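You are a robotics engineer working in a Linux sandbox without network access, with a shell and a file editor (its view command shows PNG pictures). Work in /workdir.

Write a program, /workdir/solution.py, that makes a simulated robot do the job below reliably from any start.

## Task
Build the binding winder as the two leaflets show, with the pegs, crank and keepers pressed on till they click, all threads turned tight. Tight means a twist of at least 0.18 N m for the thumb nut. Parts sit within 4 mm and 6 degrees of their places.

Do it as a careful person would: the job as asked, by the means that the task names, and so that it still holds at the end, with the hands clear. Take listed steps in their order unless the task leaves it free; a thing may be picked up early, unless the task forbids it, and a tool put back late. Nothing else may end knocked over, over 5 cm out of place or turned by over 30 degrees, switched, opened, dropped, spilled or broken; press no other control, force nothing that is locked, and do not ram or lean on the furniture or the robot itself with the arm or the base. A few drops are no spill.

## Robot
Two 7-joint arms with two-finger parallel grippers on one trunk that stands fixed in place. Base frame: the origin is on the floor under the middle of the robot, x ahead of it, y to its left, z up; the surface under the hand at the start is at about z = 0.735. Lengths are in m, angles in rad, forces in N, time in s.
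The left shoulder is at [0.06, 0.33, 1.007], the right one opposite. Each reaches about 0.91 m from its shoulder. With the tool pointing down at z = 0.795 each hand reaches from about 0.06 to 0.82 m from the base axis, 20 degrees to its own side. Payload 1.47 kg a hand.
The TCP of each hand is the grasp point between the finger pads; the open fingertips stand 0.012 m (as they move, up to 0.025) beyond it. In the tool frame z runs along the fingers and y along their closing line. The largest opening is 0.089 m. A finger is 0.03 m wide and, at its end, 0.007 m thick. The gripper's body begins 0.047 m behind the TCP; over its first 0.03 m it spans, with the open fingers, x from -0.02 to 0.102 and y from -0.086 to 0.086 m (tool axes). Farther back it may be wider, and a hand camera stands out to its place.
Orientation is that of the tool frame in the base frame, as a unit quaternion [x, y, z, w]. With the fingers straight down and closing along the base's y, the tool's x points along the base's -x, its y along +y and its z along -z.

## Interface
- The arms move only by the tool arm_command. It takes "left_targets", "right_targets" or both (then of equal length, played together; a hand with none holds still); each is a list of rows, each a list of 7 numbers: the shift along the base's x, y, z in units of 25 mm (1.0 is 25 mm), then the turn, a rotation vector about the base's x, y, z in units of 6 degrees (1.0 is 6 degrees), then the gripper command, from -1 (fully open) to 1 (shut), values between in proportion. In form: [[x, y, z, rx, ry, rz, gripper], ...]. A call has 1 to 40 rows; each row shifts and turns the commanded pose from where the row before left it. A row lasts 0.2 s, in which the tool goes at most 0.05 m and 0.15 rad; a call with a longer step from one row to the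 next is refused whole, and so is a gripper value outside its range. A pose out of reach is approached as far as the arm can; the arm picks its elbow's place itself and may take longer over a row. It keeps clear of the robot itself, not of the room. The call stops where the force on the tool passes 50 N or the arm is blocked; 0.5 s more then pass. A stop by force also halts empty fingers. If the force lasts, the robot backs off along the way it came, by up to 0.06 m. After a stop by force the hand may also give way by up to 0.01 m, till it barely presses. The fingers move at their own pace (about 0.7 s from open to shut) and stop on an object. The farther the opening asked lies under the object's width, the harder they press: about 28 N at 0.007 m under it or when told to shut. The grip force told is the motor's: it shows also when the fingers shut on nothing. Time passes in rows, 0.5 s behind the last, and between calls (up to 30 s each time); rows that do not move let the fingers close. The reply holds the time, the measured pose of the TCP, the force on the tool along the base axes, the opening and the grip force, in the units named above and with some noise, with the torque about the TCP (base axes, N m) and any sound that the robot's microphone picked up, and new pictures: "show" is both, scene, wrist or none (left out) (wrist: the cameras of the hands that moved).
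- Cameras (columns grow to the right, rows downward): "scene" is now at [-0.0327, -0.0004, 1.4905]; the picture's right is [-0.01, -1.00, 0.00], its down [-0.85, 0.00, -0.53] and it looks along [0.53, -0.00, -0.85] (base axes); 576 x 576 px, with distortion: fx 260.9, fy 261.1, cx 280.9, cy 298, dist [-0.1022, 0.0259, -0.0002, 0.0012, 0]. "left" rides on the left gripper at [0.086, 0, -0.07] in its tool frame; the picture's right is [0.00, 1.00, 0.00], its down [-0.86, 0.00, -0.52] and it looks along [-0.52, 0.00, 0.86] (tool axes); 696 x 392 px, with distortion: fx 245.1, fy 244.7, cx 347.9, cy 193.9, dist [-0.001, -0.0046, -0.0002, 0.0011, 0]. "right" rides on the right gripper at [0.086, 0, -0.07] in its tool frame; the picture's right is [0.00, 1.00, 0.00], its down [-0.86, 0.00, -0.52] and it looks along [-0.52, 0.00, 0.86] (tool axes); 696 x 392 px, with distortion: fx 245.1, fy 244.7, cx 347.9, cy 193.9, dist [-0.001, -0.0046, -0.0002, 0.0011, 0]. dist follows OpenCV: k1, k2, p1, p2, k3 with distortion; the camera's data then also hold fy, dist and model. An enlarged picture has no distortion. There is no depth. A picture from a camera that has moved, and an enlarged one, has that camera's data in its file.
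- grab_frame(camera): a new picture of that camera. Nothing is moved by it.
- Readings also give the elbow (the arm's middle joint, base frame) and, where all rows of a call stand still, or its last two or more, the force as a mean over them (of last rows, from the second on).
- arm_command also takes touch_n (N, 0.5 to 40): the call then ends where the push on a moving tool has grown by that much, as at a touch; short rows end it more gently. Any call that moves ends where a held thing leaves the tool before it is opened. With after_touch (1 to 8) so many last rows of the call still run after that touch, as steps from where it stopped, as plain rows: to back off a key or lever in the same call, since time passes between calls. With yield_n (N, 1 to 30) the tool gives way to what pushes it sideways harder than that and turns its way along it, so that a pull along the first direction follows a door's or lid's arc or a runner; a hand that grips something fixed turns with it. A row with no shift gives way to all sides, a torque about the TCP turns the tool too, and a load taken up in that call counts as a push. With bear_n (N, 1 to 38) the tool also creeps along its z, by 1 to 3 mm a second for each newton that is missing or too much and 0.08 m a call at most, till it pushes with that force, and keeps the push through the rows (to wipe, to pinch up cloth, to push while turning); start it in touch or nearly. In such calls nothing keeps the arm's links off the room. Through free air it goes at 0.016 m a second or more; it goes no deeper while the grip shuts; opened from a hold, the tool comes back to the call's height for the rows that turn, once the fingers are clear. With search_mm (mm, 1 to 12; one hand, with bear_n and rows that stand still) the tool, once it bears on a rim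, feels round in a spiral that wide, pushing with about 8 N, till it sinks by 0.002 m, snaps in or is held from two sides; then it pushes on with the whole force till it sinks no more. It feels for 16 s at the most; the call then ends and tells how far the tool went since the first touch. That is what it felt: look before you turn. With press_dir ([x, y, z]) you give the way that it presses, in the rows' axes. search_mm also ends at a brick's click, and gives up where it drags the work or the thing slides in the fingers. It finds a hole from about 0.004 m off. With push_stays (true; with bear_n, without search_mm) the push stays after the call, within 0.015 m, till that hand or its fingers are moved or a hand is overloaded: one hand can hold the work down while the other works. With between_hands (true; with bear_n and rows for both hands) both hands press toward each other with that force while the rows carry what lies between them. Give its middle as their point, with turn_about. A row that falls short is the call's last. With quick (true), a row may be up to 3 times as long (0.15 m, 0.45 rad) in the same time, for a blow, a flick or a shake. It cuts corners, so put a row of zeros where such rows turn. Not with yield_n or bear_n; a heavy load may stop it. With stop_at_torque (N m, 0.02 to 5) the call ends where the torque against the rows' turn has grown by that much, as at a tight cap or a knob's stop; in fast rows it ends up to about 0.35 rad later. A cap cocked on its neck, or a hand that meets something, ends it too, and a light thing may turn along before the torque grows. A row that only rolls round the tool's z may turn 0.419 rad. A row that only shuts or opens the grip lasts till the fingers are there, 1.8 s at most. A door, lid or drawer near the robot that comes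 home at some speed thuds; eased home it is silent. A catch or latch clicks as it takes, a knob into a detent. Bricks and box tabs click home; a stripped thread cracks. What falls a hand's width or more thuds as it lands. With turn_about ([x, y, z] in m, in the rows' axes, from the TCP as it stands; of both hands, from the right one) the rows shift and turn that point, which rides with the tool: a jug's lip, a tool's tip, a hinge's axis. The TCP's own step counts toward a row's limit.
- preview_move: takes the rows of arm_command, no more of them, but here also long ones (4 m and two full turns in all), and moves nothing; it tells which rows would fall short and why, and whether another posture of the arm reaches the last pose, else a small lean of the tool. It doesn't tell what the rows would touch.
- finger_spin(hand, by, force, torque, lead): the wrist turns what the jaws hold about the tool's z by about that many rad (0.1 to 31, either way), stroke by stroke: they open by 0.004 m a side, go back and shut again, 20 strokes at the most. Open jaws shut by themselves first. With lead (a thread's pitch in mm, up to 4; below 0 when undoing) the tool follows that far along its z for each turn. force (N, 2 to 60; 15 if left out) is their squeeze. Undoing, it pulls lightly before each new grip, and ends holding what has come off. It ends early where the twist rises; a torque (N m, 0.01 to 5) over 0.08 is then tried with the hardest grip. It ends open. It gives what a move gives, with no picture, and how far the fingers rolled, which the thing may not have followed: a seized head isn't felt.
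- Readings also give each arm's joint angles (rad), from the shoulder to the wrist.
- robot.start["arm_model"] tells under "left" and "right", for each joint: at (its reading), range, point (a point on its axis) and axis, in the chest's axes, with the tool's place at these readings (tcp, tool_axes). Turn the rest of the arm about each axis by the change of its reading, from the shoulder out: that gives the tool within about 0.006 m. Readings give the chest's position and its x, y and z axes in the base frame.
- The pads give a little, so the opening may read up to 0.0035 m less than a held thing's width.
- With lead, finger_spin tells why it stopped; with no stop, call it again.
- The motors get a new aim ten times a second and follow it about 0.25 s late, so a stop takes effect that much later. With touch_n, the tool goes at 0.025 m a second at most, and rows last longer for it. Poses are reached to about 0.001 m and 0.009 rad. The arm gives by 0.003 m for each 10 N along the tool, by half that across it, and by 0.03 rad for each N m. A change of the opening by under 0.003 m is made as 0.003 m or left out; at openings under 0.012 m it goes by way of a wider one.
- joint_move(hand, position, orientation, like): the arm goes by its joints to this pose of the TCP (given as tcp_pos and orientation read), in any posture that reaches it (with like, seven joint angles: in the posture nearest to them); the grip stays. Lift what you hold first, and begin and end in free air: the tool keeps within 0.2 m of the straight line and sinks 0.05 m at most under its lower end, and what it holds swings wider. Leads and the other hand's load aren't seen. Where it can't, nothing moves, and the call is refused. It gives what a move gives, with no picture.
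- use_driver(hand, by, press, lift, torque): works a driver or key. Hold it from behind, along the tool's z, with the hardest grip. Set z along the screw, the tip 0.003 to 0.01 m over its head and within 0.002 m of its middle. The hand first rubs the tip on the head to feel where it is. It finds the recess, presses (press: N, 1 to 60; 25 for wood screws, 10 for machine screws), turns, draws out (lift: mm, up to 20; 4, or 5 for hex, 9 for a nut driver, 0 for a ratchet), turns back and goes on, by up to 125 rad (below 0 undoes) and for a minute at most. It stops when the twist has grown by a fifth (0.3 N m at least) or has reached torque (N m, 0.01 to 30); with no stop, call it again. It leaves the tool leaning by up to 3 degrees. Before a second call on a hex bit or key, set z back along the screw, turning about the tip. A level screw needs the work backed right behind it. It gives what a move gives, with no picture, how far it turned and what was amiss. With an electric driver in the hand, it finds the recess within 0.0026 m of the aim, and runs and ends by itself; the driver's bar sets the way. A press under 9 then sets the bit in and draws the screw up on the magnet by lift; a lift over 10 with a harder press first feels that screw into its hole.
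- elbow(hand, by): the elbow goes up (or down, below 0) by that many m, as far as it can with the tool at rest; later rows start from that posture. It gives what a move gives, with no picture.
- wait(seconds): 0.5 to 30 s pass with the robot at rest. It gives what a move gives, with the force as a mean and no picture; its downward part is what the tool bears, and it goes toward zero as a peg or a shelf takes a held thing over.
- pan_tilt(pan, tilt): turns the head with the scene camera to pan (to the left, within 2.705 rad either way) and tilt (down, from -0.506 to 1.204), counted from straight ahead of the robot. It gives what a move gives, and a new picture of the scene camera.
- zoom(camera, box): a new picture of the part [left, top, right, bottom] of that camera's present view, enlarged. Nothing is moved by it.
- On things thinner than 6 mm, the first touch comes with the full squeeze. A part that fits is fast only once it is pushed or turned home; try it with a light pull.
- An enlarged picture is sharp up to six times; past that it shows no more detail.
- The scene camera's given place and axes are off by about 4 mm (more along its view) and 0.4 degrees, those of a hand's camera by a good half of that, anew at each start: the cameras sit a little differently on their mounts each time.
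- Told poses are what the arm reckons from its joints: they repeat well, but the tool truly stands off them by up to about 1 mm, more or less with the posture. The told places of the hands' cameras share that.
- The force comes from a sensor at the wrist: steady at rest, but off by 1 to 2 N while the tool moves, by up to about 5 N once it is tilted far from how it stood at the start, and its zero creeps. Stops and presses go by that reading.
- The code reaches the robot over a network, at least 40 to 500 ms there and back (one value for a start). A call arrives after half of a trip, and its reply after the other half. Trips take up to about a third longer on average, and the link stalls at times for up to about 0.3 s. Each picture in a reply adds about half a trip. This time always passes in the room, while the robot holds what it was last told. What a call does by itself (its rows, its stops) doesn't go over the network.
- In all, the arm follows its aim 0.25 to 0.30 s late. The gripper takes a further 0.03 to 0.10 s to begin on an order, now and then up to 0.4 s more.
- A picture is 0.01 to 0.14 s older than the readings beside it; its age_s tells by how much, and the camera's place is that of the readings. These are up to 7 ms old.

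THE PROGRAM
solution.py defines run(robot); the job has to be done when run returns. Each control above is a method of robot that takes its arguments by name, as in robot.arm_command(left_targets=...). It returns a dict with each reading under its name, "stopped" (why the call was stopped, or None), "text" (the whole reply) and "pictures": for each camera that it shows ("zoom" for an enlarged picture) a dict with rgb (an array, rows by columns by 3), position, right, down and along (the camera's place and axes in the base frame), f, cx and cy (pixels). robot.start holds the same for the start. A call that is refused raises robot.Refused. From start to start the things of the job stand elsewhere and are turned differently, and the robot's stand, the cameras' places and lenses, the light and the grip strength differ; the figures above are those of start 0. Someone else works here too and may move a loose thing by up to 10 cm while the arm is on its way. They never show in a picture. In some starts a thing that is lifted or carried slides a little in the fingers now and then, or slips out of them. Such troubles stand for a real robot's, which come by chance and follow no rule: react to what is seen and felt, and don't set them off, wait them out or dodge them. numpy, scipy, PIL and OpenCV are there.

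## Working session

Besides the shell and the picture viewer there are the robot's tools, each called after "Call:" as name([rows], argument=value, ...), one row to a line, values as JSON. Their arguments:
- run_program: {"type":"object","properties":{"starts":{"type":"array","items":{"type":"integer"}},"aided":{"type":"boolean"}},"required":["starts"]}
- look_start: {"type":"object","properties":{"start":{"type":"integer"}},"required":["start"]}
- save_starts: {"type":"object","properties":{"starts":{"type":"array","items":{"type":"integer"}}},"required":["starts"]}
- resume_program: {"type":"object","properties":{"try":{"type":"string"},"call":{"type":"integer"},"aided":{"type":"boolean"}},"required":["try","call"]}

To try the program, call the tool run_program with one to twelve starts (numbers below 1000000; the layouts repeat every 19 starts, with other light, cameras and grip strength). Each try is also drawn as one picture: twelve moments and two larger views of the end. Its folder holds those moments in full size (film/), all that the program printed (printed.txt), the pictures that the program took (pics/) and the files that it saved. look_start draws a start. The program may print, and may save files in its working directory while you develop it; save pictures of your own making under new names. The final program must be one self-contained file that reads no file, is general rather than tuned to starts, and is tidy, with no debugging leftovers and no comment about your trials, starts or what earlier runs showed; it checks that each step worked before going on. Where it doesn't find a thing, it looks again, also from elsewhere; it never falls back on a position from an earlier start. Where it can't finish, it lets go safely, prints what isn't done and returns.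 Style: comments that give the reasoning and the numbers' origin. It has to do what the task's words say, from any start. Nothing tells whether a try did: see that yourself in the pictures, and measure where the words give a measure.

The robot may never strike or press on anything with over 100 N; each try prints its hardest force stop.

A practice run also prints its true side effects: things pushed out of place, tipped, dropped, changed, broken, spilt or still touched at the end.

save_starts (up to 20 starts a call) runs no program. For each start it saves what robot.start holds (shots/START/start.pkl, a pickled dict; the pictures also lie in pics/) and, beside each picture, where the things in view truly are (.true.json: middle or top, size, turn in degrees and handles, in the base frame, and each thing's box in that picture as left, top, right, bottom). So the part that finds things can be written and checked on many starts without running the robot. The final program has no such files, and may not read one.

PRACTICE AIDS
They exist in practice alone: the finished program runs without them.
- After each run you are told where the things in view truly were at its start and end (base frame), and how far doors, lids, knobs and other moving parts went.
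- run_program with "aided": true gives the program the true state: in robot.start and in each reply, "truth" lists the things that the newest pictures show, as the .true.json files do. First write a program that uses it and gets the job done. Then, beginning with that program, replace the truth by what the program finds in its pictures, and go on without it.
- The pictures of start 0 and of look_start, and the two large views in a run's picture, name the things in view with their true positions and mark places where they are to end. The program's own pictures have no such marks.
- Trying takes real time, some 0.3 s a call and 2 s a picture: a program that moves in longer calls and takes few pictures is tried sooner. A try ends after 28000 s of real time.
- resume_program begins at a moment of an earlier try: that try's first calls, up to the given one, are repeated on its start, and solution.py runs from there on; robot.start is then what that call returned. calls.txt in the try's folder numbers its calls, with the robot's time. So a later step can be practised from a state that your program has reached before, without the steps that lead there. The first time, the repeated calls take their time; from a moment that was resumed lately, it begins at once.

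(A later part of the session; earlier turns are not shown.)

```bash
cd /workdir && cat src/g_arm.py
```

```text
# ---------------------------------------------------------------------------------------------
# The arms.  Lengths and limits are those of robot.start["arm_model"], with all joints at zero.
# ---------------------------------------------------------------------------------------------

SHOULDER = {"left": np.array([0.06, 0.33, 1.007]), "right": np.array([0.06, -0.33, 1.007])}
SIDE = {"left": 1, "right": -1}
OTHER = {"left": "right", "right": "left"}
JOINT_SIGN = {"left": np.array([-1.0, 1, -1, 1, -1, 1, -1]), "right": np.ones(7)}
JOINT_LOW = np.array([-3.054, -2.024, -3.054, -0.052, -3.054, -1.658, -3.054])
JOINT_HIGH = np.array([3.054, 2.059, 3.054, 3.159, 3.054, 3.106, 3.054])
UPPER_ARM, FOREARM, WRIST = np.array([0.0525, 0, 0.293]), np.array([-0.0775, 0, 0.3425]), np.array([-0.076, 0, 0.2468])
JOINT_STIFFNESS = np.array([1500, 1500, 1000, 1000, 1000, 800, 800])    # N m/rad, from the tool's drift under a push
STRETCHED = 0.3998              # the elbow's angle when upper arm and forearm are in line
FLANGE_TO_TOOL = np.diag([-1.0, -1, 1])
# Balls that enclose upper arm, elbow, forearm and wrist; arm_balls gives their middles.
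BALL_RADII = np.array([0.075, 0.075, 0.075, 0.085, 0.06, 0.055, 0.055, 0.06, 0.05, 0.045])
CAMERA_MOUNT = pose(np.c_[EY, unit([-0.8566, 0, -0.516]), unit([-0.516, 0, 0.8566])], (0.0856, 0, -0.07))


def about(axis, angles):
    """Rotations about y (axis 1) or z (axis 2), for an array of angles."""
    i, j = (axis + 1) % 3, (axis + 2) % 3
    R = np.zeros(np.shape(angles) + (3, 3))
    R[..., axis, axis] = 1
    R[..., i, i] = R[..., j, j] = np.cos(angles)
    R[..., j, i] = np.sin(angles)
    R[..., i, j] = -R[..., j, i]
    return R


def links(hand, q):
    """Each link's rotation, and the places of elbow, wrist and TCP.  q may hold many postures."""
    q = np.asarray(q) * JOINT_SIGN[hand]
    R = list(itertools.accumulate((about(2 - k % 2, q[..., k]) for k in range(7)), np.matmul))
    elbow = SHOULDER[hand] + R[2] @ UPPER_ARM
    wrist = elbow + R[3] @ FOREARM
    return R, elbow, wrist, wrist + R[5] @ WRIST


def tool_at(hand, q):
    R, _, _, tcp = links(hand, q)
    return pose(R[6] @ FLANGE_TO_TOOL, tcp)


def arm_balls(hand, q):
    R, elbow, wrist, tcp = links(hand, q)
    upper = [SHOULDER[hand] + (elbow - SHOULDER[hand]) * share for share in (0, 0.33, 0.66, 1)]
    lower = [wrist - R[3][..., 2] * back for back in (0.26, 0.17, 0.085, 0)]
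    return np.stack(upper + lower + [tcp - R[5][..., 2] * back for back in (0.25, 0.195)], -2)


def postures(hand, T):
    """Postures that reach a tool pose.  With the last joint given, the others follow in closed form."""
    q7 = np.linspace(-2.95, 2.95, 149)
    R6 = T[:3, :3] @ FLANGE_TO_TOOL @ about(2, -q7)
    to_wrist = T[:3, 3] - R6 @ WRIST - SHOULDER[hand]
    a, b = norm(UPPER_ARM), norm(FOREARM)
    bend = ((to_wrist ** 2).sum(1) - a * a - b * b) / (2 * a * b)
    q4 = STRETCHED + np.arccos(np.clip(bend, -1, 1))
    in_forearm = about(1, -q4) @ UPPER_ARM + FOREARM
    in_wrist = np.einsum("nji,nj->ni", R6, to_wrist)
    ratio = in_forearm[:, 2] / np.maximum(np.hypot(in_wrist[:, 0], in_wrist[:, 2]), 1e-9)
    good = (np.abs(bend) < 0.97) & (np.abs(ratio) < 1)
    q7, R6, to_wrist, q4, in_forearm, in_wrist, ratio = (
        x[good] for x in (q7, R6, to_wrist, q4, in_forearm, in_wrist, ratio))
    found = []
    for wrist_side in (1, -1):
        q6 = np.arctan2(-in_wrist[:, 0], in_wrist[:, 2]) + wrist_side * np.arccos(ratio)
        R5 = R6 @ about(1, -q6)
        v = np.einsum("nji,nj->ni", R5, to_wrist)
        q5 = np.arctan2(0, in_forearm[:, 0]) - np.arctan2(v[:, 1], v[:, 0])
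        R3 = R5 @ about(2, -q5) @ about(1, -q4)
        for s in (1, -1):
            found.append(np.c_[np.arctan2(s * R3[:, 1, 2], s * R3[:, 0, 2]), s * np.arccos(np.clip(R3[:, 2, 2], -1, 1)),
                               np.arctan2(s * R3[:, 2, 1], -s * R3[:, 2, 0]), q4, q5, q6, q7])
    Q = wrap(np.vstack(found)) * JOINT_SIGN[hand]
    return Q[((Q > JOINT_LOW + 0.1) & (Q < JOINT_HIGH - 0.1)).all(1)]


def strain(hand, Q):
    """How awkward postures are: best with the elbow up, untwisted, and away from limits and a stretched arm."""
    room = np.minimum(Q - JOINT_LOW, JOINT_HIGH - Q)
    return (4 * (1.3 - links(hand, Q)[1][..., 2]) + 0.15 * Q[..., 2] ** 2 + 0.06 * Q[..., 4] ** 2 + 0.05 * Q[..., 0] ** 2
            + 4 * (np.maximum(0, 0.45 - room) ** 2).sum(-1) + 3 * np.maximum(0, STRETCHED + 0.7 - Q[..., 3]) ** 2)


def easiest_posture(hand, T):
    Q = postures(hand, T)
    return Q[strain(hand, Q).argmin()]


# Parked here, an arm is out of the other's way and of the head camera's view of the table, and off the wall.
PARKED = {"left": easiest_posture("left", tool_down((0.33, 0.38, 1.18), -35 * DEG)),
          "right": easiest_posture("right", tool_down((0.33, -0.31, 1.18), 35 * DEG))}


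def jacobian(hand, q):
    """The tool's shift and turn for each joint's turn."""
    R, elbow, wrist, tcp = links(hand, q)
    axes = np.array([R[k][:, 2 - k % 2] for k in range(7)]) * JOINT_SIGN[hand][:, None]
    levers = tcp - np.array([SHOULDER[hand]] * 3 + [elbow, wrist, wrist, tcp])
    return np.hstack([np.cross(axes, levers), axes]).T


def give(hand, q, force):
    """The shift and turn by which the arm yields to a force: in its joints, and as the task says in its tool."""
    J, R = jacobian(hand, q), tool_at(hand, q)[:3, :3]
    in_tool = R @ (np.array([0.15, 0.15, 0.3]) * MM * (force @ R))
    return J / JOINT_STIFFNESS @ J[:3].T @ force + np.r_[in_tool, 0, 0, 0]


def follow(hand, q, T):
    """The posture near q that reaches a nearby tool pose; None if that runs into a limit."""
    for _ in range(12):
        R, _, _, tcp = links(hand, q)
        miss = np.r_[T[:3, 3] - tcp, 0.3 * cv2.Rodrigues(T[:3, :3] @ FLANGE_TO_TOOL @ R[6].T)[0].ravel()]
        if norm(miss) < 0.5 * MM:
            inside = (q > JOINT_LOW + 0.08).all() and (q < JOINT_HIGH - 0.08).all()
            return q if inside and q[3] > STRETCHED + 0.22 else None
        J = jacobian(hand, q) * np.repeat([1, 0.3], 3)[:, None]
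        step = J.T @ np.linalg.solve(J @ J.T + 1e-4 * np.eye(6), miss)
        q = q + step * min(1, 0.4 / norm(step))
    return None


# ---------------------------------------------------------------------------------------------
# The grippers
# ---------------------------------------------------------------------------------------------

FULL_OPENING = 0.0888


def fingertip(width):
    """How far the fingertips stand beyond the TCP: they swing forward on 55 mm links as they close."""
    return 0.012 + np.sqrt(0.055 ** 2 - (0.035465 - (FULL_OPENING - width) / 2) ** 2) - 0.042039


class Hull:
    """Convex pieces, each with a margin, packed for testing many points at once."""

    def __init__(self, solids, margins):
        self.solids, self.margins = solids, margins
        self.corners = np.vstack([s.corners for s in solids])
        self.corner_margins = np.repeat(margins, [len(s.corners) for s in solids])
        self.low, self.high = self.corners.min(0) - max(margins), self.corners.max(0) + max(margins)
        self.normals = np.vstack([s.normals for s in solids])
        self.offsets = np.concatenate([s.offsets + m for s, m in zip(solids, margins)])
        self.starts = np.cumsum([0] + [len(s.offsets) for s in solids[:-1]])

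    def gaps(self, points):
        return np.maximum.reduceat(self.normals @ points.T - self.offsets[:, None], self.starts).min(0)

    def gap(self, points, limit):
        """The least distance to any of the points, up to the limit."""
        points = points[((points > self.low - limit) & (points < self.high + limit)).all(1)]
        return min(limit, self.gaps(points).min()) if len(points) else limit


def bracket(outline, half_width, side=1):
    return Solid([(x, side * y, z) for x in (-half_width, half_width) for y, z in outline])


GRIPPER_BODY = [
    Solid([(a * x, b * y, z) for a in (-1, 1) for b in (-1, 1)
           for x, y, z in ((20, 32, -47), (24, 51, -75), (37.5, 51, -110), (37.5, 45, -150))]),
    lathe([(39, -150), (53, -158), (53, -172), (39, -182)], sides=8),
    cuboid((-58, -30), (-22, 22), (-120, -82)),
    Solid([(x, y, z) for y in (-14, 14) for x, z in ((75, -78), (96, -66), (110, -87), (88, -101), (30, -132), (30, -115))])]


@functools.lru_cache(maxsize=None)
def gripper_mm(width):
    half, tip = width / 2, fingertip(width * MM) / MM
    knuckle = np.interp(width, (0, 30, 89), (53, 66, 86)), np.interp(width, (0, 30, 89), (-36, -44, -68))
    solids, margins = [], []
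    for side in (-1, 1):
        solids += [bracket([(half, tip), (half + 6.8, tip), (half + 6.8, tip - 40), (half, tip - 40)], 15.5, side),
                   bracket([(half + 3, tip - 7), (half + 7, tip - 7), (half + 13, tip - 11), (half + 13, tip - 42),
                            (half + 3, tip - 42)], 9, side),
                   bracket([(half + 4, tip - 41), (half + 17, tip - 39), (half + 32, tip - 55), knuckle, (45, -95),
                            (15, -75)], 11, side)]
        margins += [0, 0, 1.5 * MM]
    return Hull(solids + GRIPPER_BODY, margins + [3 * MM] * len(GRIPPER_BODY))


def gripper(width):
    """The gripper at this opening, in the tool's frame."""
    return gripper_mm(int(np.clip(round(width / MM), 0, 88)))


LIMBS = 4


def arm_pieces(hand, q, width, tool):
    """An arm's limbs and then its gripper as (solid, pose), for telling what they hide in a picture."""
    rays = np.array([unit(d) for d in itertools.product((-1, 0, 1), repeat=3) if any(d)])
    balls = [middle + rays * 1.15 * radius for middle, radius in zip(arm_balls(hand, q), BALL_RADII)]
    shoulder = SHOULDER[hand] + np.vstack([rays * 0.12, rays * 0.08 - 0.3 * UP])
    limbs = [shoulder] + [np.vstack(balls[a:b]) for a, b in ((0, 4), (3, 8), (7, 10))]
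    return [(Solid(limb / MM), np.eye(4)) for limb in limbs] + [(solid, tool) for solid in gripper(width).solids]


# ---------------------------------------------------------------------------------------------
# Clearances
# ---------------------------------------------------------------------------------------------

# The table ends this far from the board's middle.  Behind its ends are a wall (right) and another table's things (left).
TABLE_END = 0.625


class Room:
    """What one hand has to keep clear of: the things (but for those left out), the furniture and the other arm.

    The margins shrink with care, from 1 down to 0.
    """

    def __init__(self, world, left_out=(), other_arm=None, extra=(), care=1.0):
        self.care = care
        placed = [(thing.shape, thing.T) for thing in world.things if thing not in left_out] + list(extra)
        self.clouds = [carry(T, shape.skin) for shape, T in placed]
        # Large flat pieces are tested against the gripper's corners too, which could slip between skin points.
        large = [(SHAPES["board"].solids[0], world.board)] + [
            (shape.solids[0], T) for shape, T in placed if len(shape.solids) == 1 and shape.radius > 0.1]
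        self.large = [(solid, inverse(T)) for solid, T in large]
        self.leaflets = [(solid, inverse(T)) for solid, T in world.leaflets]
        self.across = inverse(world.board)[0]
        self.balls, self.radii = np.zeros((0, 3)), np.zeros(0)
        if other_arm:
            hand, q, width = other_arm
            self.balls, self.radii = arm_balls(hand, q), BALL_RADII
            edges = np.vstack([solid.edges for solid in gripper(width).solids])
            self.clouds.append(carry(tool_at(hand, q), along_edges(edges, 6 * MM)[0]))
        self.coarse = np.vstack([np.zeros((1, 3))] + [cloud[::12] for cloud in self.clouds])
        self.centres = np.array([(cloud.min(0) + cloud.max(0)) / 2 for cloud in self.clouds]).reshape(-1, 3)
        self.sizes = np.array([np.linalg.norm(cloud - c, axis=1).max() for cloud, c in zip(self.clouds, self.centres)])

    def furniture_gap(self, points):
        """Distances to the leaflets (with up to 8 mm for how well they are known), the wall and the next table's things."""
        sideways = points @ self.across[:3] + self.across[3]
        gaps = [TABLE_END - sideways, np.maximum(TABLE_END + 0.035 + sideways, points[..., 2] - 1.02)]
        return np.min(gaps + [solid.gap(carry(back, points)) - (12 * self.care - 4) * MM for solid, back in self.leaflets], 0)

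    def floor_gap(self, hull, T):
        corners = carry(T, hull.corners)
        gaps = np.min([corners[:, 2] - TABLE_Z] + [solid.gap(carry(back, corners)) for solid, back in self.large], 0)
        return (gaps - hull.corner_margins).min()

    def things_gap(self, hull, T, limit):
        """The hull's distance from everything but the floor, up to the limit."""
        back = inverse(T)
        gap = min(limit, (self.furniture_gap(carry(T, hull.corners)) - hull.corner_margins).min())
        if len(self.balls):
            gap = min(gap, (hull.gaps(carry(back, self.balls)) - self.radii).min())
        for k in np.nonzero(hull.gaps(carry(back, self.centres)) < self.sizes + limit)[0]:
            gap = min(gap, hull.gap(carry(back, self.clouds[k]), limit))
        return gap

    def way_gap(self, way):
        """The least gap over (hull, pose) pairs, up to 10 mm; 0 if it is too small to go by."""
        (hull, T), least, limit = way[0], (0.3 + 1.7 * self.care) * MM, 10 * MM
        if hull.gap(carry(inverse(T), self.coarse), least) < least:
            return 0
        for hull, T in way:
            limit = self.things_gap(hull, T, limit)
            if limit < least:
                return 0
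        return limit

    def arm_gap(self, hand, q):
        """The least distance of the arm's links from anything; q may hold many postures."""
        balls = arm_balls(hand, q)
        gaps = np.minimum(self.furniture_gap(balls), balls[..., 2] - BOARD_Z) - BALL_RADII
        gaps[..., 0] = 1            # the shoulder stays where it is
        gap = gaps.min(-1)
        for centre, radius in [*zip(self.balls, self.radii), (np.array([-0.03, 0, 1.0]), 0.16),
                               (np.array([-0.03, 0, 1.25]), 0.13), (np.array([-0.05, 0, 1.47]), 0.11)]:
            gap = np.minimum(gap, (np.linalg.norm(balls - centre, axis=-1) - BALL_RADII - radius).min(-1))
        if np.ndim(q) == 1:
            distances = np.linalg.norm(self.coarse - balls[4:, None], axis=-1).min(1)
            gap = min(gap, (distances - BALL_RADII[4:]).min())
        return gap

    def posture(self, hand, path, near=None):
        """The best posture for the first tool pose from which the arm can follow the others, and its cost."""
        Q = postures(hand, path[0])
        Q = Q[self.arm_gap(hand, Q) > 0.01] if len(Q) else Q
        if not len(Q):
            return None
        costs = strain(hand, Q) + (0 if near is None else 0.05 * ((Q - near) ** 2).sum(1))
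        for _ in range(4):
            k = costs.argmin()
            if costs[k] > 6:
                break
            q, worst = Q[k], 0
            for T in path:
                q = follow(hand, q, T)
                if q is None or self.arm_gap(hand, q) < 0.004:
                    break
                worst = max(worst, strain(hand, q))
            else:
                return Q[k], (costs[k] + worst) / 2
            costs = np.where(np.abs(Q - Q[k]).max(1) < 0.35, np.inf, costs)
        return None

    def stance(self, hand, candidates, width, stand_off):
        """Of (cost, tool pose) pairs, the best that the empty hand gets to along its fingers: (cost, pose, first posture)."""
        hull, best = gripper(width), None
        for cost, T in sorted(candidates, key=lambda c: c[0]):
            if best and cost > best[0]:
                break
            way = [shifted(T, -T[:3, 2] * stand_off * share) for share in (0, 0.3, 0.6, 1)]
            gap = self.floor_gap(hull, T) > MM and self.way_gap([(hull, P) for P in way])
            posture = gap and self.posture(hand, [way[-1], T])
            if posture and (best is None or cost + 4 * MM / gap + 0.6 * posture[1] < best[0]):
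                best = cost + 4 * MM / gap + 0.6 * posture[1], T, posture[0]
        return best


# ---------------------------------------------------------------------------------------------
# Routes through free air.  joint_move turns all joints evenly from one posture to the next.
# ---------------------------------------------------------------------------------------------

def between(a, b):
    return a + np.linspace(0, 1, 3 + int(np.abs(b - a).sum() / 0.07))[:, None] * (b - a)


def short_legs(hand, a, b):
    """Stops on the way from a to b, so that no leg bows out or sinks by as much as joint_move forbids."""
    tcp = links(hand, between(a, b))[3]
    bow = np.linalg.norm(tcp - np.linspace(tcp[0], tcp[-1], len(tcp)), axis=1).max()
    if bow < 0.13 and tcp[:, 2].min() > min(tcp[0, 2], tcp[-1, 2]) - 0.03 and np.abs(b - a).max() < 2.9:
        return [b]
    return short_legs(hand, a, (a + b) / 2) + short_legs(hand, (a + b) / 2, b)


def find_route(room, hand, start, goal, hull, chance, detour=False):
    """Postures that lead from start to goal, the hull 25 mm clear of all once it is away from the ends; or None."""
    def gap(q):
        T = tool_at(hand, q)
        return min(room.floor_gap(hull, T), room.things_gap(hull, T, 0.03), room.arm_gap(hand, q) + 0.012)

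    def corners(q):
        return carry(tool_at(hand, q), hull.corners[::6])

    ends = [(corners(q), gap(q) - 1.5 * MM) for q in (start, goal)]

    def wanted(q):
        return min(0.025, *(least + 0.15 * np.linalg.norm(corners(q) - end, axis=1).max() for end, least in ends))

    @functools.lru_cache(maxsize=None)
    def clear(a, b):
        steps = between(np.array(a), np.array(b))
        return all(gap(q) > wanted(q) for first in (2, 0, 1, 3) for q in steps[first::4])

    def ways_out(q):
        T = tool_at(hand, q)
        inward = unit((SHOULDER[hand] - T[:3, 3]) * (1, 1, 0))
        shifts = (0.07 * UP, 0.16 * UP, 0.1 * UP + 0.08 * inward, 0.06 * UP - 0.08 * T[:3, 2], -0.06 * T[:3, 2])
        return [[]] + [[out] for out in (follow(hand, q, shifted(T, shift)) for shift in shifts) if out is not None]

    outs = sorted(itertools.product(ways_out(start), ways_out(goal)), key=lambda o: len(o[0]) + len(o[1]))
    middle = (start + goal) / 2
    vias = [[], [(middle + PARKED[hand]) / 2], [PARKED[hand]]] + [
        [np.clip(middle + (PARKED[hand] - middle) * chance.random() + chance.normal(0, 0.4, 7), JOINT_LOW + 0.2, JOINT_HIGH - 0.2)]
        for _ in range(60)]
    for via, (out, back) in itertools.product(vias[3:] if detour else vias, outs):
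        stops = [start, *out, *via, *back, goal]
        if all(clear(tuple(a), tuple(b)) for a, b in zip(stops, stops[1:])):
            return [stop for a, b in zip(stops, stops[1:]) for stop in short_legs(hand, a, b)]
    return None
```

```bash
cd /workdir && cat src/i_rig.py
```

```text
# ---------------------------------------------------------------------------------------------
# The robot
# ---------------------------------------------------------------------------------------------

class Hand:
    """One arm with its gripper.  It can stand in as the carrier of a Thing."""

    def __init__(self, rig, name):
        self.rig, self.name, self.load = rig, name, None
        self.asked = self.width

    def reading(self, what):
        return np.array(self.rig.readings[f"{self.name}_{what}"], float)

    @property
    def T(self):
        return pose(Rotation.from_quat(self.reading("orientation")).as_matrix(), self.reading("tcp_pos"))

    @property
    def q(self):
        return self.reading("joint angles")

    @property
    def width(self):
        return float(self.reading("grip_width"))

    @property
    def other(self):
        return self.rig.hands[OTHER[self.name]]

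    def hull(self):
        """The gripper with what it holds."""
        bare = gripper(self.width)
        held = self.load.shape.moved(self.load.offset)[0] if self.load else []
        return Hull(bare.solids + held, bare.margins + [0] * len(held))

    def row(self, shift=np.zeros(3), turn=np.zeros(3), opening=None):
        """One row for arm_command; the opening stays as last asked unless a new one is given."""
        self.asked = self.asked if opening is None else opening
        return np.r_[shift / (25 * MM), turn / (6 * DEG), np.clip(1 - 2 * self.asked / FULL_OPENING, -1, 1)].tolist()

    def command(self, rows, **options):
        return self.rig.call("arm_command", **{self.name + "_targets": rows}, **options)

    def set_opening(self, opening):
        self.command([self.row(opening=opening)])

    def move(self, T, pace=25 * MM, rest=0, **options):
        """Go straight to a pose, by so much a row, and stand for some rows.  Returns why it stopped short, if it did."""
        now = self.T
        shift, turn = T[:3, 3] - now[:3, 3], rotvec(T[:3, :3] @ now[:3, :3].T)
        count = int(np.clip(np.ceil(max(norm(shift) / pace, norm(turn) / 0.1)), 1, 40 - rest))
        return self.command([self.row(shift / count, turn / count)] * count + [self.row()] * rest, **options)["stopped"]

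    def go(self, T, pace=25 * MM, rest=0):
        """Move through free air."""
        stopped = self.move(T, pace, rest)
        if stopped:
            raise Setback(f"the {self.name} hand was stopped: {stopped}")

    def settle(self, T):
        """Go to a pose and take out what the arm falls short by."""
        self.go(T, 15 * MM, rest=1)
        for _ in range(3):
            now = self.T
            shift, turn = T[:3, 3] - now[:3, 3], rotvec(T[:3, :3] @ now[:3, :3].T)
            if norm(shift) < 0.45 * MM and norm(turn) < 0.3 * DEG:
                return
            if norm(shift) > 0.01:
                break
            # The arm moves in steps of about 0.7 mm, so a small miss made up in full would only change its sign.
            share = 1 if norm(shift) > 1.5 * MM else 0.6
            self.command([self.row(shift * share, turn * share), self.row()])
        if norm((self.T - T)[:3, 3]) > 3 * MM:
            raise Setback(f"the {self.name} hand falls short of its aim")

    def bear(self, force, direction, rows, **options):
        return self.command([self.row()] * rows, bear_n=force, press_dir=np.array(direction).tolist(), **options)

    def push(self, direction, point, zero, limit):
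        """One step of a push that grows to the limit, with the TCP kept on the line through the point.

        Left to itself the arm drifts outward by 0.25 mm for each newton, which tips and jams what it pushes.
        Returns the push as felt; zero is the force reading in free air.
        """
        felt = self.reading("force") - zero
        step = give(self.name, self.q, direction * np.clip(limit + felt @ direction, -4, 4))
        aside = 0.7 * (point - self.T[:3, 3]) + 0.15 * MM * felt
        aside -= direction * (aside @ direction)
        self.command([self.row(step[:3] + aside, step[3:])] + [self.row()] * 2)
        return -(self.reading("force") - zero) @ direction

    def let_up(self, T, zero):
        """Go from a push to a nearby pose.  Rows count from the arm's aim, which lies off by what it has yielded."""
        self.move(nudged(T, give(self.name, self.q, self.reading("force") - zero), T[:3, 3]), 8 * MM)

    def roll_rows(self, angle):
        """Rows that roll the tool about its z; these may turn 0.419 rad each."""
        count = int(np.ceil(abs(angle) / 0.405))
        return [self.row(turn=self.T[:3, 2] * angle / count)] * count

    def swing_through(self, stops):
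        """Go by the joints from stop to stop; False if the arm takes another posture on the way."""
        for stop in stops:
            T = tool_at(self.name, stop)
            stopped = self.rig.call("joint_move", hand=self.name, position=T[:3, 3].tolist(), like=stop.tolist(),
                                    orientation=Rotation.from_matrix(T[:3, :3]).as_quat().tolist())["stopped"]
            if stopped:
                raise Setback(f"the {self.name} arm was stopped on its way: {stopped}")
            if np.abs(self.q - stop).max() > 0.4:
                return False
        return True

    def is_at(self, q):
        return np.abs(self.q - q).max() < 0.2 and norm((tool_at(self.name, q) - self.T)[:3]) < 0.01

    def is_near(self, T):
        """Whether a short straight move gets to the pose."""
        way = inverse(self.T) @ T
        return norm(way[:3, 3]) < 0.1 and norm(rotvec(way[:3, :3])) < 35 * DEG

    def travel(self, goal, room):
        """Go to a posture.  The arm's own choice of elbow knows nothing of the room, so every stop is given."""
        refused = False
        for _ in range(7):
            if self.is_at(goal):
                return
            stops = find_route(room, self.name, self.q, goal, self.hull(), self.rig.chance, refused)
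            try:
                if stops is None:
                    self.go(shifted(self.T, 0.03 * UP))
                elif self.swing_through(stops):
                    return
            except Refusal:
                refused = True
        raise Setback(f"no way was found for the {self.name} arm")


class Rig:
    """The robot's readings, sounds and cameras."""

    def __init__(self, robot):
        self.robot, self.readings, self.lenses = robot, dict(robot.start), dict(robot.start["pictures"])
        self.hands = {name: Hand(self, name) for name in HANDS}
        self.corrections = {camera: np.eye(4) for camera in self.lenses}
        self.clicks = 0
        self.chance = np.random.default_rng(0)

    def call(self, control, **arguments):
        try:
            reply = getattr(self.robot, control)(**arguments)
        except self.robot.Refused as reason:
            raise Refusal(f"{control} was refused: {reason}") from None
        self.readings.update(reply)
        self.clicks += any("snap" in line or "click" in line for line in reply["text"].splitlines() if line.startswith("heard"))
        return reply

    def told(self, camera):
        """Where the camera is said to be.  A hand's camera is reckoned from the tool, which is read more steadily."""
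        return camera_pose(self.lenses[camera]) if camera == "scene" else self.hands[camera].T @ CAMERA_MOUNT

    def frame(self, camera):
        return np.array(self.lenses[camera]["rgb"].shape[1::-1])

    def box_round(self, camera, points):
        """Corners of the part of the camera's own picture that shows these points."""
        lens = self.lenses[camera]
        local = carry(inverse(self.told(camera) @ self.corrections[camera]), points)
        xy = np.clip(local[:, :2] / np.maximum(local[:, 2:], 0.01), -1.5, 1.5)
        r2, (k1, k2) = (xy ** 2).sum(1, keepdims=True), lens.get("dist", (0, 0))[:2]
        pixels = np.clip(xy * (1 + k1 * r2 + k2 * r2 ** 2) * lens["f"] + (lens["cx"], lens["cy"]), 0, self.frame(camera))
        return pixels.min(0), pixels.max(0)

    def zoom(self, camera, low, high):
        """A view of at least this part of the picture, enlarged by up to the six times that stay sharp."""
        frame = self.frame(camera)
        size = frame * np.clip(((high - low) / frame).max(), 1 / 6, 1)
        low = np.clip((low + high - size) / 2, 0, frame - size)
        reply = self.call("zoom", camera=camera, box=np.round(np.r_[low, low + size]).astype(int).tolist())
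        picture = reply["pictures"]["zoom"]
        return View(camera, picture["rgb"], self.told(camera), picture["f"], (picture["cx"], picture["cy"]))

    def finished(self, view, subject=None):
        """The view with its camera's correction, and the arms and their loads (but for the subject) as screens."""
        view.T = view.told @ self.corrections[view.camera]
        for hand in self.hands.values():
            pieces = arm_pieces(hand.name, hand.q, hand.width, hand.T)
            # A hand's camera sees neither its own arm nor its own housing, which is the last piece.
            view.screens += pieces[LIMBS:-1] if hand.name == view.camera else pieces
            if hand.load and hand.load is not subject:
                view.screens += [(solid, hand.load.T) for solid in hand.load.shape.solids]
        return view

    def look(self, camera, points, margin, subject=None):
        """An enlarged view of the points and of what lies within the margin round them."""
        around = np.vstack([points + sign * axis * margin for axis in np.eye(3) for sign in (-1, 1)])
        return self.finished(self.zoom(camera, *self.box_round(camera, around)), subject)

    def survey(self, camera, points, columns, rows):
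        """One large view of the points, from overlapping enlarged ones."""
        low, high = self.box_round(camera, points)
        frame = self.frame(camera)
        size = frame * ((high - low) / frame / (columns, rows)).max() + 8
        lows = itertools.product(*map(np.linspace, low, high - size, (columns, rows)))
        return self.finished(stitch([self.zoom(camera, np.array(corner), corner + size) for corner in lows]))
```

```bash
cd /workdir && cat src/k_hands.py
```

```text
# ---------------------------------------------------------------------------------------------
# Handling
# ---------------------------------------------------------------------------------------------

PRESSED = {"peg": 63, "crank": 17, "keeper": 20}    # parts that click home, and the height (mm) of their tops
SLACK = dict.fromkeys(PRESSED, 5 * MM)              # how far they stand out until then


class Handler(Lookout):
    """Takes parts, and puts them down or on."""

    def __init__(self, robot):
        super().__init__(robot)
        self.held_width = 0

    def check_load(self, hand):
        if abs(hand.width - self.held_width) > 4 * MM:
            raise Setback(f"the {hand.load.kind} has slipped")

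    def held_grip(self, hand):
        return Grips(hand.load.kind, [(inverse(hand.load.offset), self.held_width, 0, 0)], proven=True)

    def plan(self, things, seat):
        """The best next transfer of any of these things, as (thing, reach to take, reach to leave)."""
        for care in (1, 0.4, 0):
            plans = []
            for thing in things:
                rooms = {name: self.room(hand, thing, care=care, parked=True) for name, hand in self.hands.items()}
                plan = plan_transfer(self.world, thing, seat, rooms)
                if plan:
                    plans.append((plan[0] + FAIR_COST * (plan[2].seat is None), thing, *plan[1:]))
            if plans:
                return min(plans, key=lambda plan: plan[0])[1:]
        raise Setback(f"no hand gets at the {seat.kind}")

    def take(self, thing, reach):
        """Pick a thing up.  False if it turns out to lie so that the planned grip will not do."""
        hand = self.hands[reach.hand]
        self.go_to(hand, reach.q)
        hand.command([hand.row(opening=reach.opening)] * 2)
        planned = thing.T
        if thing.carrier:
            self.measure_stand(self.views_of(hand, thing), thing)
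        else:
            self.find_again(hand, thing)
        grip = Grips(thing.kind, [(reach.grip, reach.width, 0, 0)], proven=True)
        site = Site(self.room(hand, thing, care=reach.care / 2), hand.name, grip, thing.T, True, reach.seat, hand.q)
        reach = distance(thing.kind, thing.T, planned) < 0.02 and site.best(0)
        if not reach or not hand.is_near(reach.path[0]):
            return False
        _, T, lifted = reach.path
        hand.asked = reach.opening
        hand.go(reach.path[0])
        hand.settle(shifted(T, -0.045 * T[:3, 2]))
        hand.move(shifted(T, -4 * MM * T[:3, 2]), 5 * MM, touch_n=6)
        if norm((hand.T - T)[:3, 3]) > 7 * MM:
            raise Setback(f"the fingers met something short of the {thing.kind}")
        hand.move(T, 1.5 * MM, touch_n=4)
        hand.set_opening(0)
        # The pads give, so a held part reads up to 3.5 mm less than its width.
        if not -4 * MM < hand.width - reach.width < 2.5 * MM:
            raise Setback(f"the fingers did not close on the {thing.kind} as meant")
        thing.put(reach.part, hand)
        hand.load, self.held_width = thing, hand.width
        hand.go(shifted(hand.T, (lifted - T)[:3, 3]), 12 * MM)
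        self.check_load(hand)
        return True

    def release(self, hand, reach):
        """Open, and leave along the fingers."""
        thing, hand.load = hand.load, None
        thing.put(thing.T, seat=reach.seat)
        hand.command([hand.row(opening=reach.opening)] * 2)
        hand.go(shifted(hand.T, -0.02 * hand.T[:3, 2]), 7 * MM)
        hand.go(shifted(hand.T, (0.02 - STAND_OFF) * hand.T[:3, 2]), rest=1)

    def reach_for(self, hand, T, seat=None, near=False):
        """How the hand brings what it holds to a pose, in the grip that it now has."""
        for care in (0.6, 0):
            room = self.room(hand, care=care, parked=True)
            reach = Site(room, hand.name, self.held_grip(hand), T, False, seat, hand.q if near else None).best(0)
            if reach and (not near or hand.is_near(reach.path[0])):
                return reach
        return None

    def set_down(self, hand, T=None):
        """Lay what the hand holds on the board: at T, or else wherever that goes best."""
        thing = hand.load
        reach = T is not None and self.reach_for(hand, T)
        if not reach:
            reaches = filter(None, (self.reach_for(hand, T) for T in stopovers(self.world, thing, 6)))
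            reach = min(reaches, key=lambda reach: reach.cost, default=None)
        if not reach:
            raise Setback(f"there is no place to put the {thing.kind} down")
        self.go_to(hand, reach.q)
        hand.command([hand.row()])
        self.check_load(hand)
        with contextlib.suppress(Setback):
            self.measure_load([self.view_load(hand)], hand)
        reach = self.reach_for(hand, shifted(reach.part, -reach.short * UP), near=True) or reach
        hand.go(reach.path[0])
        hand.go(shifted(reach.path[1], 0.015 * UP), 15 * MM)
        hand.move(shifted(reach.path[1], -(2 * MM + reach.short) * UP), 1.5 * MM, touch_n=3)
        self.release(hand, reach)
        thing.T = self.world.settled(thing.kind, levelled(thing.kind, thing.T)[0])

    def sight(self, hand, seat, reach):
        """Measure the held part and its seat in the same pictures, from two places that show past the part."""
        hover = reach.path[0]
        outward = unit((carry(hover, CAMERA_MOUNT[:3, 3]) - reach.part[:3, 3]) * (1, 1, 0))
        entry = seat.T[:3, 3] + seat.axis * seat.travel
        stand, load = [], []
        for side in (-1, 1):
            hand.go(shifted(hover, 0.02 * UP - 0.025 * outward + side * 0.035 * np.cross(UP, outward)), rest=1)
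            self.check_load(hand)
            stand += self.views_of(hand, seat.carrier) + [self.rig.look(hand.name, entry[None], 0.03)]
            load.append(self.view_load(hand))
        self.measure_load(load, hand)
        self.measure_stand(stand, seat.carrier)

    def lower(self, hand, home, axis, travel):
        """Go down to home, slowly where the part enters and where it comes to rest.  Returns what is left of the way."""
        left = (hand.T - home)[:3, 3] @ axis
        # A first touch is often just a chamfer nudging the part over, so a firmer one follows while it goes on.
        for touch in (4, 7, 7, 7):
            steps, before = [], left
            while left > -3 * MM:
                steps.append(1.2 * MM if left < 8 * MM or travel - 4 * MM < left < travel + 8 * MM else 5 * MM)
                left -= steps[-1]
            hand.command([hand.row(-axis * step) for step in steps[:40]] + [hand.row()] * (not steps), touch_n=touch)
            left = (hand.T - home)[:3, 3] @ axis
            if left < 1.2 * MM or (touch > 4 and before - left < 1.2 * MM):
                break
        return left

    def insert(self, hand, seat, reach):
        """Put the held part on its seat and let go.  True if the hand then sees it there."""
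        thing = hand.load
        self.go_to(hand, reach.q)
        self.sight(hand, seat, reach)
        reach = self.reach_for(hand, seat.T, seat, near=True)
        if not reach:
            raise Setback(f"the {thing.kind} cannot be put on as it is held")
        home, axis, travel = reach.path[1], seat.axis, seat.travel - reach.short
        hand.go(reach.path[0])
        hand.settle(shifted(home, axis * (travel + 5 * MM)))
        left = self.lower(hand, home, axis, travel)
        if left > travel - 3 * MM:
            hand.bear(10, -axis, 2, search_mm=4)
            left = (hand.T - home)[:3, 3] @ axis
            if 1.2 * MM < left < travel - 2 * MM:
                left = self.lower(hand, home, axis, travel)
        self.check_load(hand)
        if left > min(travel - 3 * MM, 12 * MM):
            hand.go(shifted(hand.T, axis * (travel + 0.02 - left)), 8 * MM)
            raise Setback(f"the {thing.kind} stuck {left / MM:.0f} mm short of its place")
        self.release(hand, reach)
        return self.measure_standing([self.view_of(hand, thing)], thing, SLACK.get(thing.kind, 0))

    def advance(self, seat, new_grip):
        """Do the next thing toward getting a part onto the seat.  Returns the part once it is seen to be there."""
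        thing = next((thing for thing in self.world.things if thing.seat is seat), None)
        if thing:
            if self.inspect(thing, SLACK.get(thing.kind, 0)):
                return thing
            thing.put(thing.T)
            raise Setback(f"the {thing.kind} did not stay in its place")
        hand = next((hand for hand in self.hands.values() if hand.load), None)
        if hand is None:
            things = [thing for thing in self.world.all(seat.kind) if thing.carrier is None or thing.kind == "reel"]
            if not things:
                raise Setback(f"no {seat.kind} is to be seen")
            thing, take, leave = self.plan(things, seat)
            hand = self.hands[take.hand]
            if not self.take(thing, take):
                return None
            if not leave.seat:
                return self.set_down(hand, leave.part)
        elif new_grip:
            return self.set_down(hand)
        thing, reach = hand.load, self.reach_for(hand, seat.T, seat)
        if not reach:
            return self.set_down(hand)
        return thing if self.insert(hand, seat, reach) else None

    def bring(self, seat):
        """Get a part of the seat's kind onto the seat, by way of stopovers if need be."""
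        setbacks = 0
        for _ in range(20):
            try:
                # A grip that has failed twice is given up for a new one.
                thing = self.advance(seat, new_grip=setbacks % 3 == 2)
                if thing:
                    return thing
            except Setback as setback:
                print(f"Trying again: {setback}")
                setbacks += 1
                if setbacks > 8:
                    break
                self.recover()
        raise GiveUp(f"the {seat.kind} could not be put in its place")

    def back_off(self):
        """Bring both hands up from the work; an empty one opens and leaves along its fingers."""
        for hand in self.hands.values():
            if hand.load and abs(hand.width - self.held_width) > 4 * MM and hand.width < 4 * MM:
                hand.load.put(hand.load.T)
                hand.load = None
            if hand.load:
                self.held_width = hand.width
                hand.move(shifted(hand.T, 0.04 * UP), 10 * MM)
            elif hand.T[2, 3] < 0.95:
                if hand.asked < hand.width - 3 * MM:
                    hand.set_opening(min(hand.width + 10 * MM, FULL_OPENING))
                hand.move(shifted(hand.T, -0.06 * hand.T[:3, 2]), 10 * MM)

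    def recover(self):
        for _ in range(3):
            with contextlib.suppress(Setback):
                self.back_off()
                return self.take_stock()
        raise GiveUp("the arms cannot get clear of the work")

    def pressing_stance(self, tip):
        """The hand, tool pose and posture for bringing the shut fingertips to a point from above."""
        leans = [(0, np.eye(3))] + [(a / 8, rot(heading(way) * a * DEG)) for a in (10, 20) for way in np.arange(4) * np.pi / 2]
        candidates = [(cost, turned(tool_down(tip + UP * fingertip(0), yaw * DEG), lean, tip))
                      for cost, lean in leans for yaw in range(0, 360, 30)]
        stances = [(stance[0] + hand.is_at(PARKED[name]), hand, *stance[1:]) for name, hand in self.hands.items()
                   for stance in [self.room(hand, parked=True).stance(name, candidates, 0, 0.05)] if stance]
        if not stances:
            raise Setback("no hand gets at the part to press it")
        return min(stances, key=lambda stance: stance[0])[1:]

    def press(self, thing):
        """Push a part home with the shut fingertips.  True once it has clicked."""
        top = UP * PRESSED[thing.kind] * MM
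        tip = carry(thing.T, top) + 7 * MM * UP
        hand, T, q = self.pressing_stance(tip)
        hand.set_opening(0)
        self.go_to(hand, q)
        hand.command([hand.row()])
        self.measure_stand(self.views_of(hand, thing), thing, SLACK[thing.kind])
        hand.settle(shifted(T, carry(thing.T, top) + 7 * MM * UP - tip))
        zero, clicks = hand.reading("force"), self.rig.clicks
        hand.move(shifted(hand.T, -16 * MM * UP), 1.5 * MM, touch_n=3)
        # A peg leans in its hole, and the axle under the crank in its own; the fingertips draw them upright.
        foot = {"peg": thing, "crank": thing.carrier}.get(thing.kind)
        lean = (carry(thing.T, top) - foot.seat.T[:3, 3]) * (1, 1, 0) if foot else np.zeros(3)
        line = hand.T[:3, 3] - lean
        hand.move(shifted(hand.T, -lean - UP * MM), 2 * MM, rest=2)
        # Ten steps reach 40 N, over the 35 N that the stiffest fit takes; then the push sways to free a cocked part.
        for step in range(24):
            if self.rig.clicks == clicks:
                hand.push(-UP, line + heading(step) * 2 * MM * (step > 11), zero, 40)
        hand.let_up(shifted(hand.T, MM * UP), zero)
        hand.go(shifted(hand.T, -0.05 * hand.T[:3, 2]), 12 * MM, rest=1)
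        clicked = self.rig.clicks > clicks
        self.measure_standing([self.view_of(hand, thing)], thing, SLACK[thing.kind])
        return clicked
```

```bash
cd /workdir && cat src/l_job.py
```

```text
# ---------------------------------------------------------------------------------------------
# The thumb nut.  The axle turns freely in the block, so one hand brakes it while the other screws.
# ---------------------------------------------------------------------------------------------

STROKE = 300 * DEG              # as much as the last joint gives, in whole flats of the twelve-sided nut
SINK = 1.25 * MM                # what the nut goes down in a stroke; the thread's pitch is 1.5 mm
NUT_OPENING = 44 * MM
NUT_GRIP = 87 * MM              # the fingertips' height on the axle; from there the pads cover all of the nut's way
TIGHT = 0.28                    # N m: the 0.18 asked for, and half as much again for the sensor and for friction
# The space that the screwing hand sweeps with fingers, knuckles and camera, from its TCP upward.
SWEPT = Shape([lathe(profile, sides=16) for profile in (
    [(33, -25), (38, 16)], [(42, 14), (56, 30), (74, 50), (74, 66)], [(98, 64), (112, 86), (60, 180)])], spacing=6 * MM)


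class Screwing:
    """Two hands at the reel: the worker holds the nut from above, the brake hovers 4 mm over the lower disc."""

    def __init__(self, worker, braking):
        self.worker, self.brake, self.braking = worker, worker.other, braking
        self.middle, self.zero = worker.T[:3, 3], self.brake.reading("force")

    def twist(self):
        return float(self.worker.reading("torque")[2])

    def brake_on(self, force):
        for _ in range(9):
            if self.brake.push(-UP, self.braking[:3, 3], self.zero, force + 1) > force - 1:
                return
        raise Setback("the braking fingers do not find the disc")

    def brake_off(self):
        self.brake.let_up(self.braking, self.zero)

    def new_grip(self):
        """The brake is lifted first, or it would tip the axle.  The barely open fingers keep the nut in their middle."""
        self.brake_off()
        worker = self.worker
        back = (JOINT_SIGN[worker.name][6] * worker.q[6] + 2.7) // (30 * DEG) * 30 * DEG
        worker.command([worker.row(opening=38 * MM)] * 2 + [worker.row(self.middle - worker.T[:3, 3])]
                       + worker.roll_rows(-back - 1e-3) + [worker.row(), worker.row(opening=0)])
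        if not 0.027 < worker.width < 0.033:
            raise Setback("the fingers have lost the nut")

    def stroke(self):
        """Turn the nut on; True if it met resistance.  It runs at 0.025 N m, and a brake of 6 N holds about 0.15."""
        worker, slack = self.worker, self.twist()
        self.brake_on(6)
        stopped = worker.command([worker.row(-UP * SINK)] + worker.roll_rows(STROKE) + [worker.row()],
                                 stop_at_torque=0.1)["stopped"]
        return bool(stopped) or self.twist() - slack > 0.08

    def tighten(self):
        """Turn in small steps until the twist is enough.  The axle slips under the brake at 0.023 N m for each newton."""
        worker, slack = self.worker, self.twist()
        for force in (15, 22):
            self.brake_on(force)
            for _ in range(7):
                worker.command(worker.roll_rows(0.1) + [worker.row()] * 2)
                if self.twist() - slack > TIGHT:
                    return True
            if self.twist() - slack < 0.1:
                break
        return False

    def run(self):
        # From the thread's start to the seat it is a little over seven strokes.
        for _ in range(14):
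            resisted = self.stroke()
            self.new_grip()
            if resisted:
                if self.tighten():
                    return self.brake_off()
                self.new_grip()
        raise Setback("the nut does not come tight")


class Builder(Handler):

    def nut_stances(self, axle, nut):
        """Which hand screws and which brakes, with the tool pose and the first posture of each."""
        foot, plans = axle.seat.T[:3, 3], []
        # The brake is the edge of the shut fingertips, laid on the lower disc's rim between the roll and the upper disc.
        brakes = []
        for way, slope, flip in itertools.product(np.arange(24) * 15 * DEG, (27, 30), (1, -1)):
            along = heading(way) * np.cos(slope * DEG) - UP * np.sin(slope * DEG)
            across = heading(way) * np.sin(slope * DEG) + UP * np.cos(slope * DEG)
            edge = foot + (37 + 4) * MM * UP - 39 * MM * heading(way)
            brakes.append((slope / 60, tool_pose(edge + 6.8 * MM * across - fingertip(0) * along, across * flip, along)))
        grip = foot + UP * (NUT_GRIP + fingertip(30 * MM))
        rolls = [(0, tool_down(grip, yaw * DEG)) for yaw in range(0, 360, 30)]
        for worker in self.hands.values():
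            screw = self.room(worker, axle, nut, parked=True).stance(worker.name, rolls, NUT_OPENING, 0.07)
            if not screw:
                continue
            q = np.r_[screw[2][:6], -2.7 * JOINT_SIGN[worker.name][6]]
            low = follow(worker.name, q, shifted(tool_at(worker.name, q), -0.08 * UP))
            if low is None:
                continue
            swept = [(SWEPT, pose(p=grip - 2 * MM * UP))]
            room = Room(self.world, [], (worker.name, low, NUT_OPENING), swept, 0.5)
            brake = room.stance(worker.other.name, brakes, 0, 0.06)
            if brake:
                plans.append((screw[0] + brake[0], worker, q, brake[1], brake[2]))
        if not plans:
            raise Setback("the hands cannot both get at the reel")
        return min(plans, key=lambda plan: plan[0])[1:]

    def grip_nut(self, worker, q, axle, nut):
        """Grip the nut from above and set the axle upright with it."""
        self.go_to(worker, q)
        worker.command([worker.row(opening=NUT_OPENING)] * 2)
        self.measure_stand(self.views_of(worker, nut), nut, (THREAD_START - SEATS["nut"]) * MM)
        foot = axle.seat.T[:3, 3]
        upright = tool_down(foot + UP * (NUT_GRIP + fingertip(30 * MM)), yaw_of(worker.T) + np.pi)
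        leaning = turned(upright, swing(UP, nut.middle - foot), foot)
        worker.settle(shifted(leaning, -0.035 * leaning[:3, 2]))
        worker.move(leaning, 4 * MM, touch_n=6)
        worker.set_opening(0)
        if not 0.027 < worker.width < 0.033 or norm((worker.T - leaning)[:3, 3]) > 4 * MM:
            raise Setback("the fingers did not close on the nut")
        worker.move(upright, 2 * MM, rest=1)
        axle.T = nearest_twin(axle.kind, axle.seat.T, axle.T)

    def screw_nut(self, axle, nut):
        worker, q, braking, brake_q = self.nut_stances(axle, nut)
        brake, planned = worker.other, axle.seat.T[:3, 3]
        self.grip_nut(worker, q, axle, nut)
        braking = shifted(braking, axle.seat.T[:3, 3] - planned)
        brake.set_opening(0)
        brake.travel(brake_q, self.room(brake))
        brake.settle(shifted(braking, -0.025 * braking[:3, 2]))
        brake.move(braking, 3 * MM, rest=2, touch_n=5)
        if norm((brake.T - braking)[:3, 3]) > 3 * MM:
            raise Setback("the braking fingers met something")
        Screwing(worker, braking).run()
        worker.command([worker.row(opening=NUT_OPENING)] * 2)
        worker.go(shifted(worker.T, 0.08 * UP))
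        brake.go(shifted(braking, -0.06 * braking[:3, 2]))
        nut.offset = nearest_twin("nut", nut.seat.offset, nut.offset)
        self.measure_stand(self.views_of(worker, nut), nut, 3 * MM)
        if (nut.middle - carry(nut.seat.T, nut.shape.centre))[2] > 4 * MM:
            raise Setback("the nut has stuck above its seat")

    # -----------------------------------------------------------------------------------------
    # The job
    # -----------------------------------------------------------------------------------------

    def persist(self, step, *arguments):
        for _ in range(4):
            try:
                return step(*arguments)
            except Setback as setback:
                print(f"Trying again: {setback}")
                reason = setback
                self.recover()
        raise GiveUp(reason)

    def click_home(self, seat):
        """Put a part on its seat and press it until it clicks.  One that has come off meanwhile is put on anew."""
        clicks = self.rig.clicks
        for _ in range(5):
            thing = self.bring(seat)
            try:
                if self.rig.clicks > clicks or self.press(thing):
                    return thing
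            except Setback as setback:
                print(f"Trying again: {setback}")
                self.recover()
        raise GiveUp(f"the {seat.kind} does not click")

    @property
    def axle(self):
        return next(thing for thing in self.world.things if thing.kind.startswith("axle"))

    def axle_seat(self, kind, height, drop):
        return Seat(kind, self.axle, at_mm(0, 0, height), AXLE_LENGTH - height, drop)

    def base_seat(self, kind, offset, travel, drop=0):
        return Seat(kind, self.world.all("base")[0], offset, travel, drop)

    def merge(self, thing):
        """From here on the thing is a part of the reel."""
        axle, kind = self.axle, "reel" if thing.kind == "crank" else "axle+" + thing.kind
        axle.T = axle.T @ spin(yaw_of(thing.offset))
        self.stock = [other for other in self.stock if other not in (axle.kind, thing.kind)] + [kind]
        axle.kind = kind
        self.world.things.remove(thing)

    def stand_axle(self):
        self.bring(Seat("axle", self.world.all("block")[0], at_mm(0, 0, 4), 22))

    def slide_on(self, kind, drop):
        self.merge(self.bring(self.axle_seat(kind, SEATS[kind], drop)))

    def start_nut(self):
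        nut = self.bring(self.axle_seat("nut", THREAD_START, 3))
        nut.seat = self.axle_seat("nut", SEATS["nut"], 0)

    def tighten_nut(self):
        nut = self.world.all("nut")[0]
        self.persist(self.screw_nut, self.axle, nut)
        self.merge(nut)

    def fit_crank(self):
        self.merge(self.click_home(self.axle_seat("crank", SEATS["crank"], 6)))

    # Holes and mortises are 16 mm deep in the 22 mm base.
    def fit_peg(self, x):
        self.click_home(self.base_seat("peg", at_mm(x, -52, 6), 16, 6))

    def fit_upright(self, x):
        self.bring(self.base_seat("upright", at_mm(x, 25, 6), 16, 3))

    def lay_reel(self):
        """The reel lies on the floors of the forks, its hubs between them and its crank hanging down on the right."""
        self.bring(self.base_seat("reel", pose(np.c_[-UP, EY, EX], np.array([-60, 25, 82]) * MM), 32))

    def fit_keeper(self, number):
        self.click_home(Seat("keeper", self.world.all("upright")[number], at_mm(0, 0, 83), 9, 2))

    def put_down(self):
        """Lay down what a hand still holds, and take both hands away."""
        for hand in self.hands.values():
            for action in [self.set_down] * 2 * bool(hand.load) + [self.park] * 2:
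                try:
                    if hand.load or action == self.park:
                        action(hand)
                except Setback:
                    with contextlib.suppress(Setback):
                        self.back_off()


# The steps in the leaflets' order.
JOB = [("find the parts", Builder.set_up),
       ("stand the axle in the rest block", Builder.stand_axle),
       ("slide the roll on", Builder.slide_on, "roll", 12),
       ("slide the disc on", Builder.slide_on, "disc", 6),
       ("put the thumb nut on", Builder.start_nut),
       ("turn the thumb nut tight", Builder.tighten_nut),
       ("press the crank on", Builder.fit_crank),
       ("press the left peg in", Builder.fit_peg, -22),
       ("press the right peg in", Builder.fit_peg, 22),
       ("set the left upright in", Builder.fit_upright, -45),
       ("set the right upright in", Builder.fit_upright, 45),
       ("lay the reel into the forks", Builder.lay_reel),
       ("press the first keeper on", Builder.fit_keeper, 0),
       ("press the second keeper on", Builder.fit_keeper, 1)]


def run(robot):
    builder = Builder(robot)
    for number, (_, step, *arguments) in enumerate(JOB):
        try:
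            step(builder, *arguments)
        except (GiveUp, Setback) as reason:
            print(f"Stopped, because {reason}. Not done: {', '.join(name for name, *_ in JOB[number:])}.")
            break
    else:
        print("The binding winder is built.")
    if builder.world:
        builder.put_down()
```

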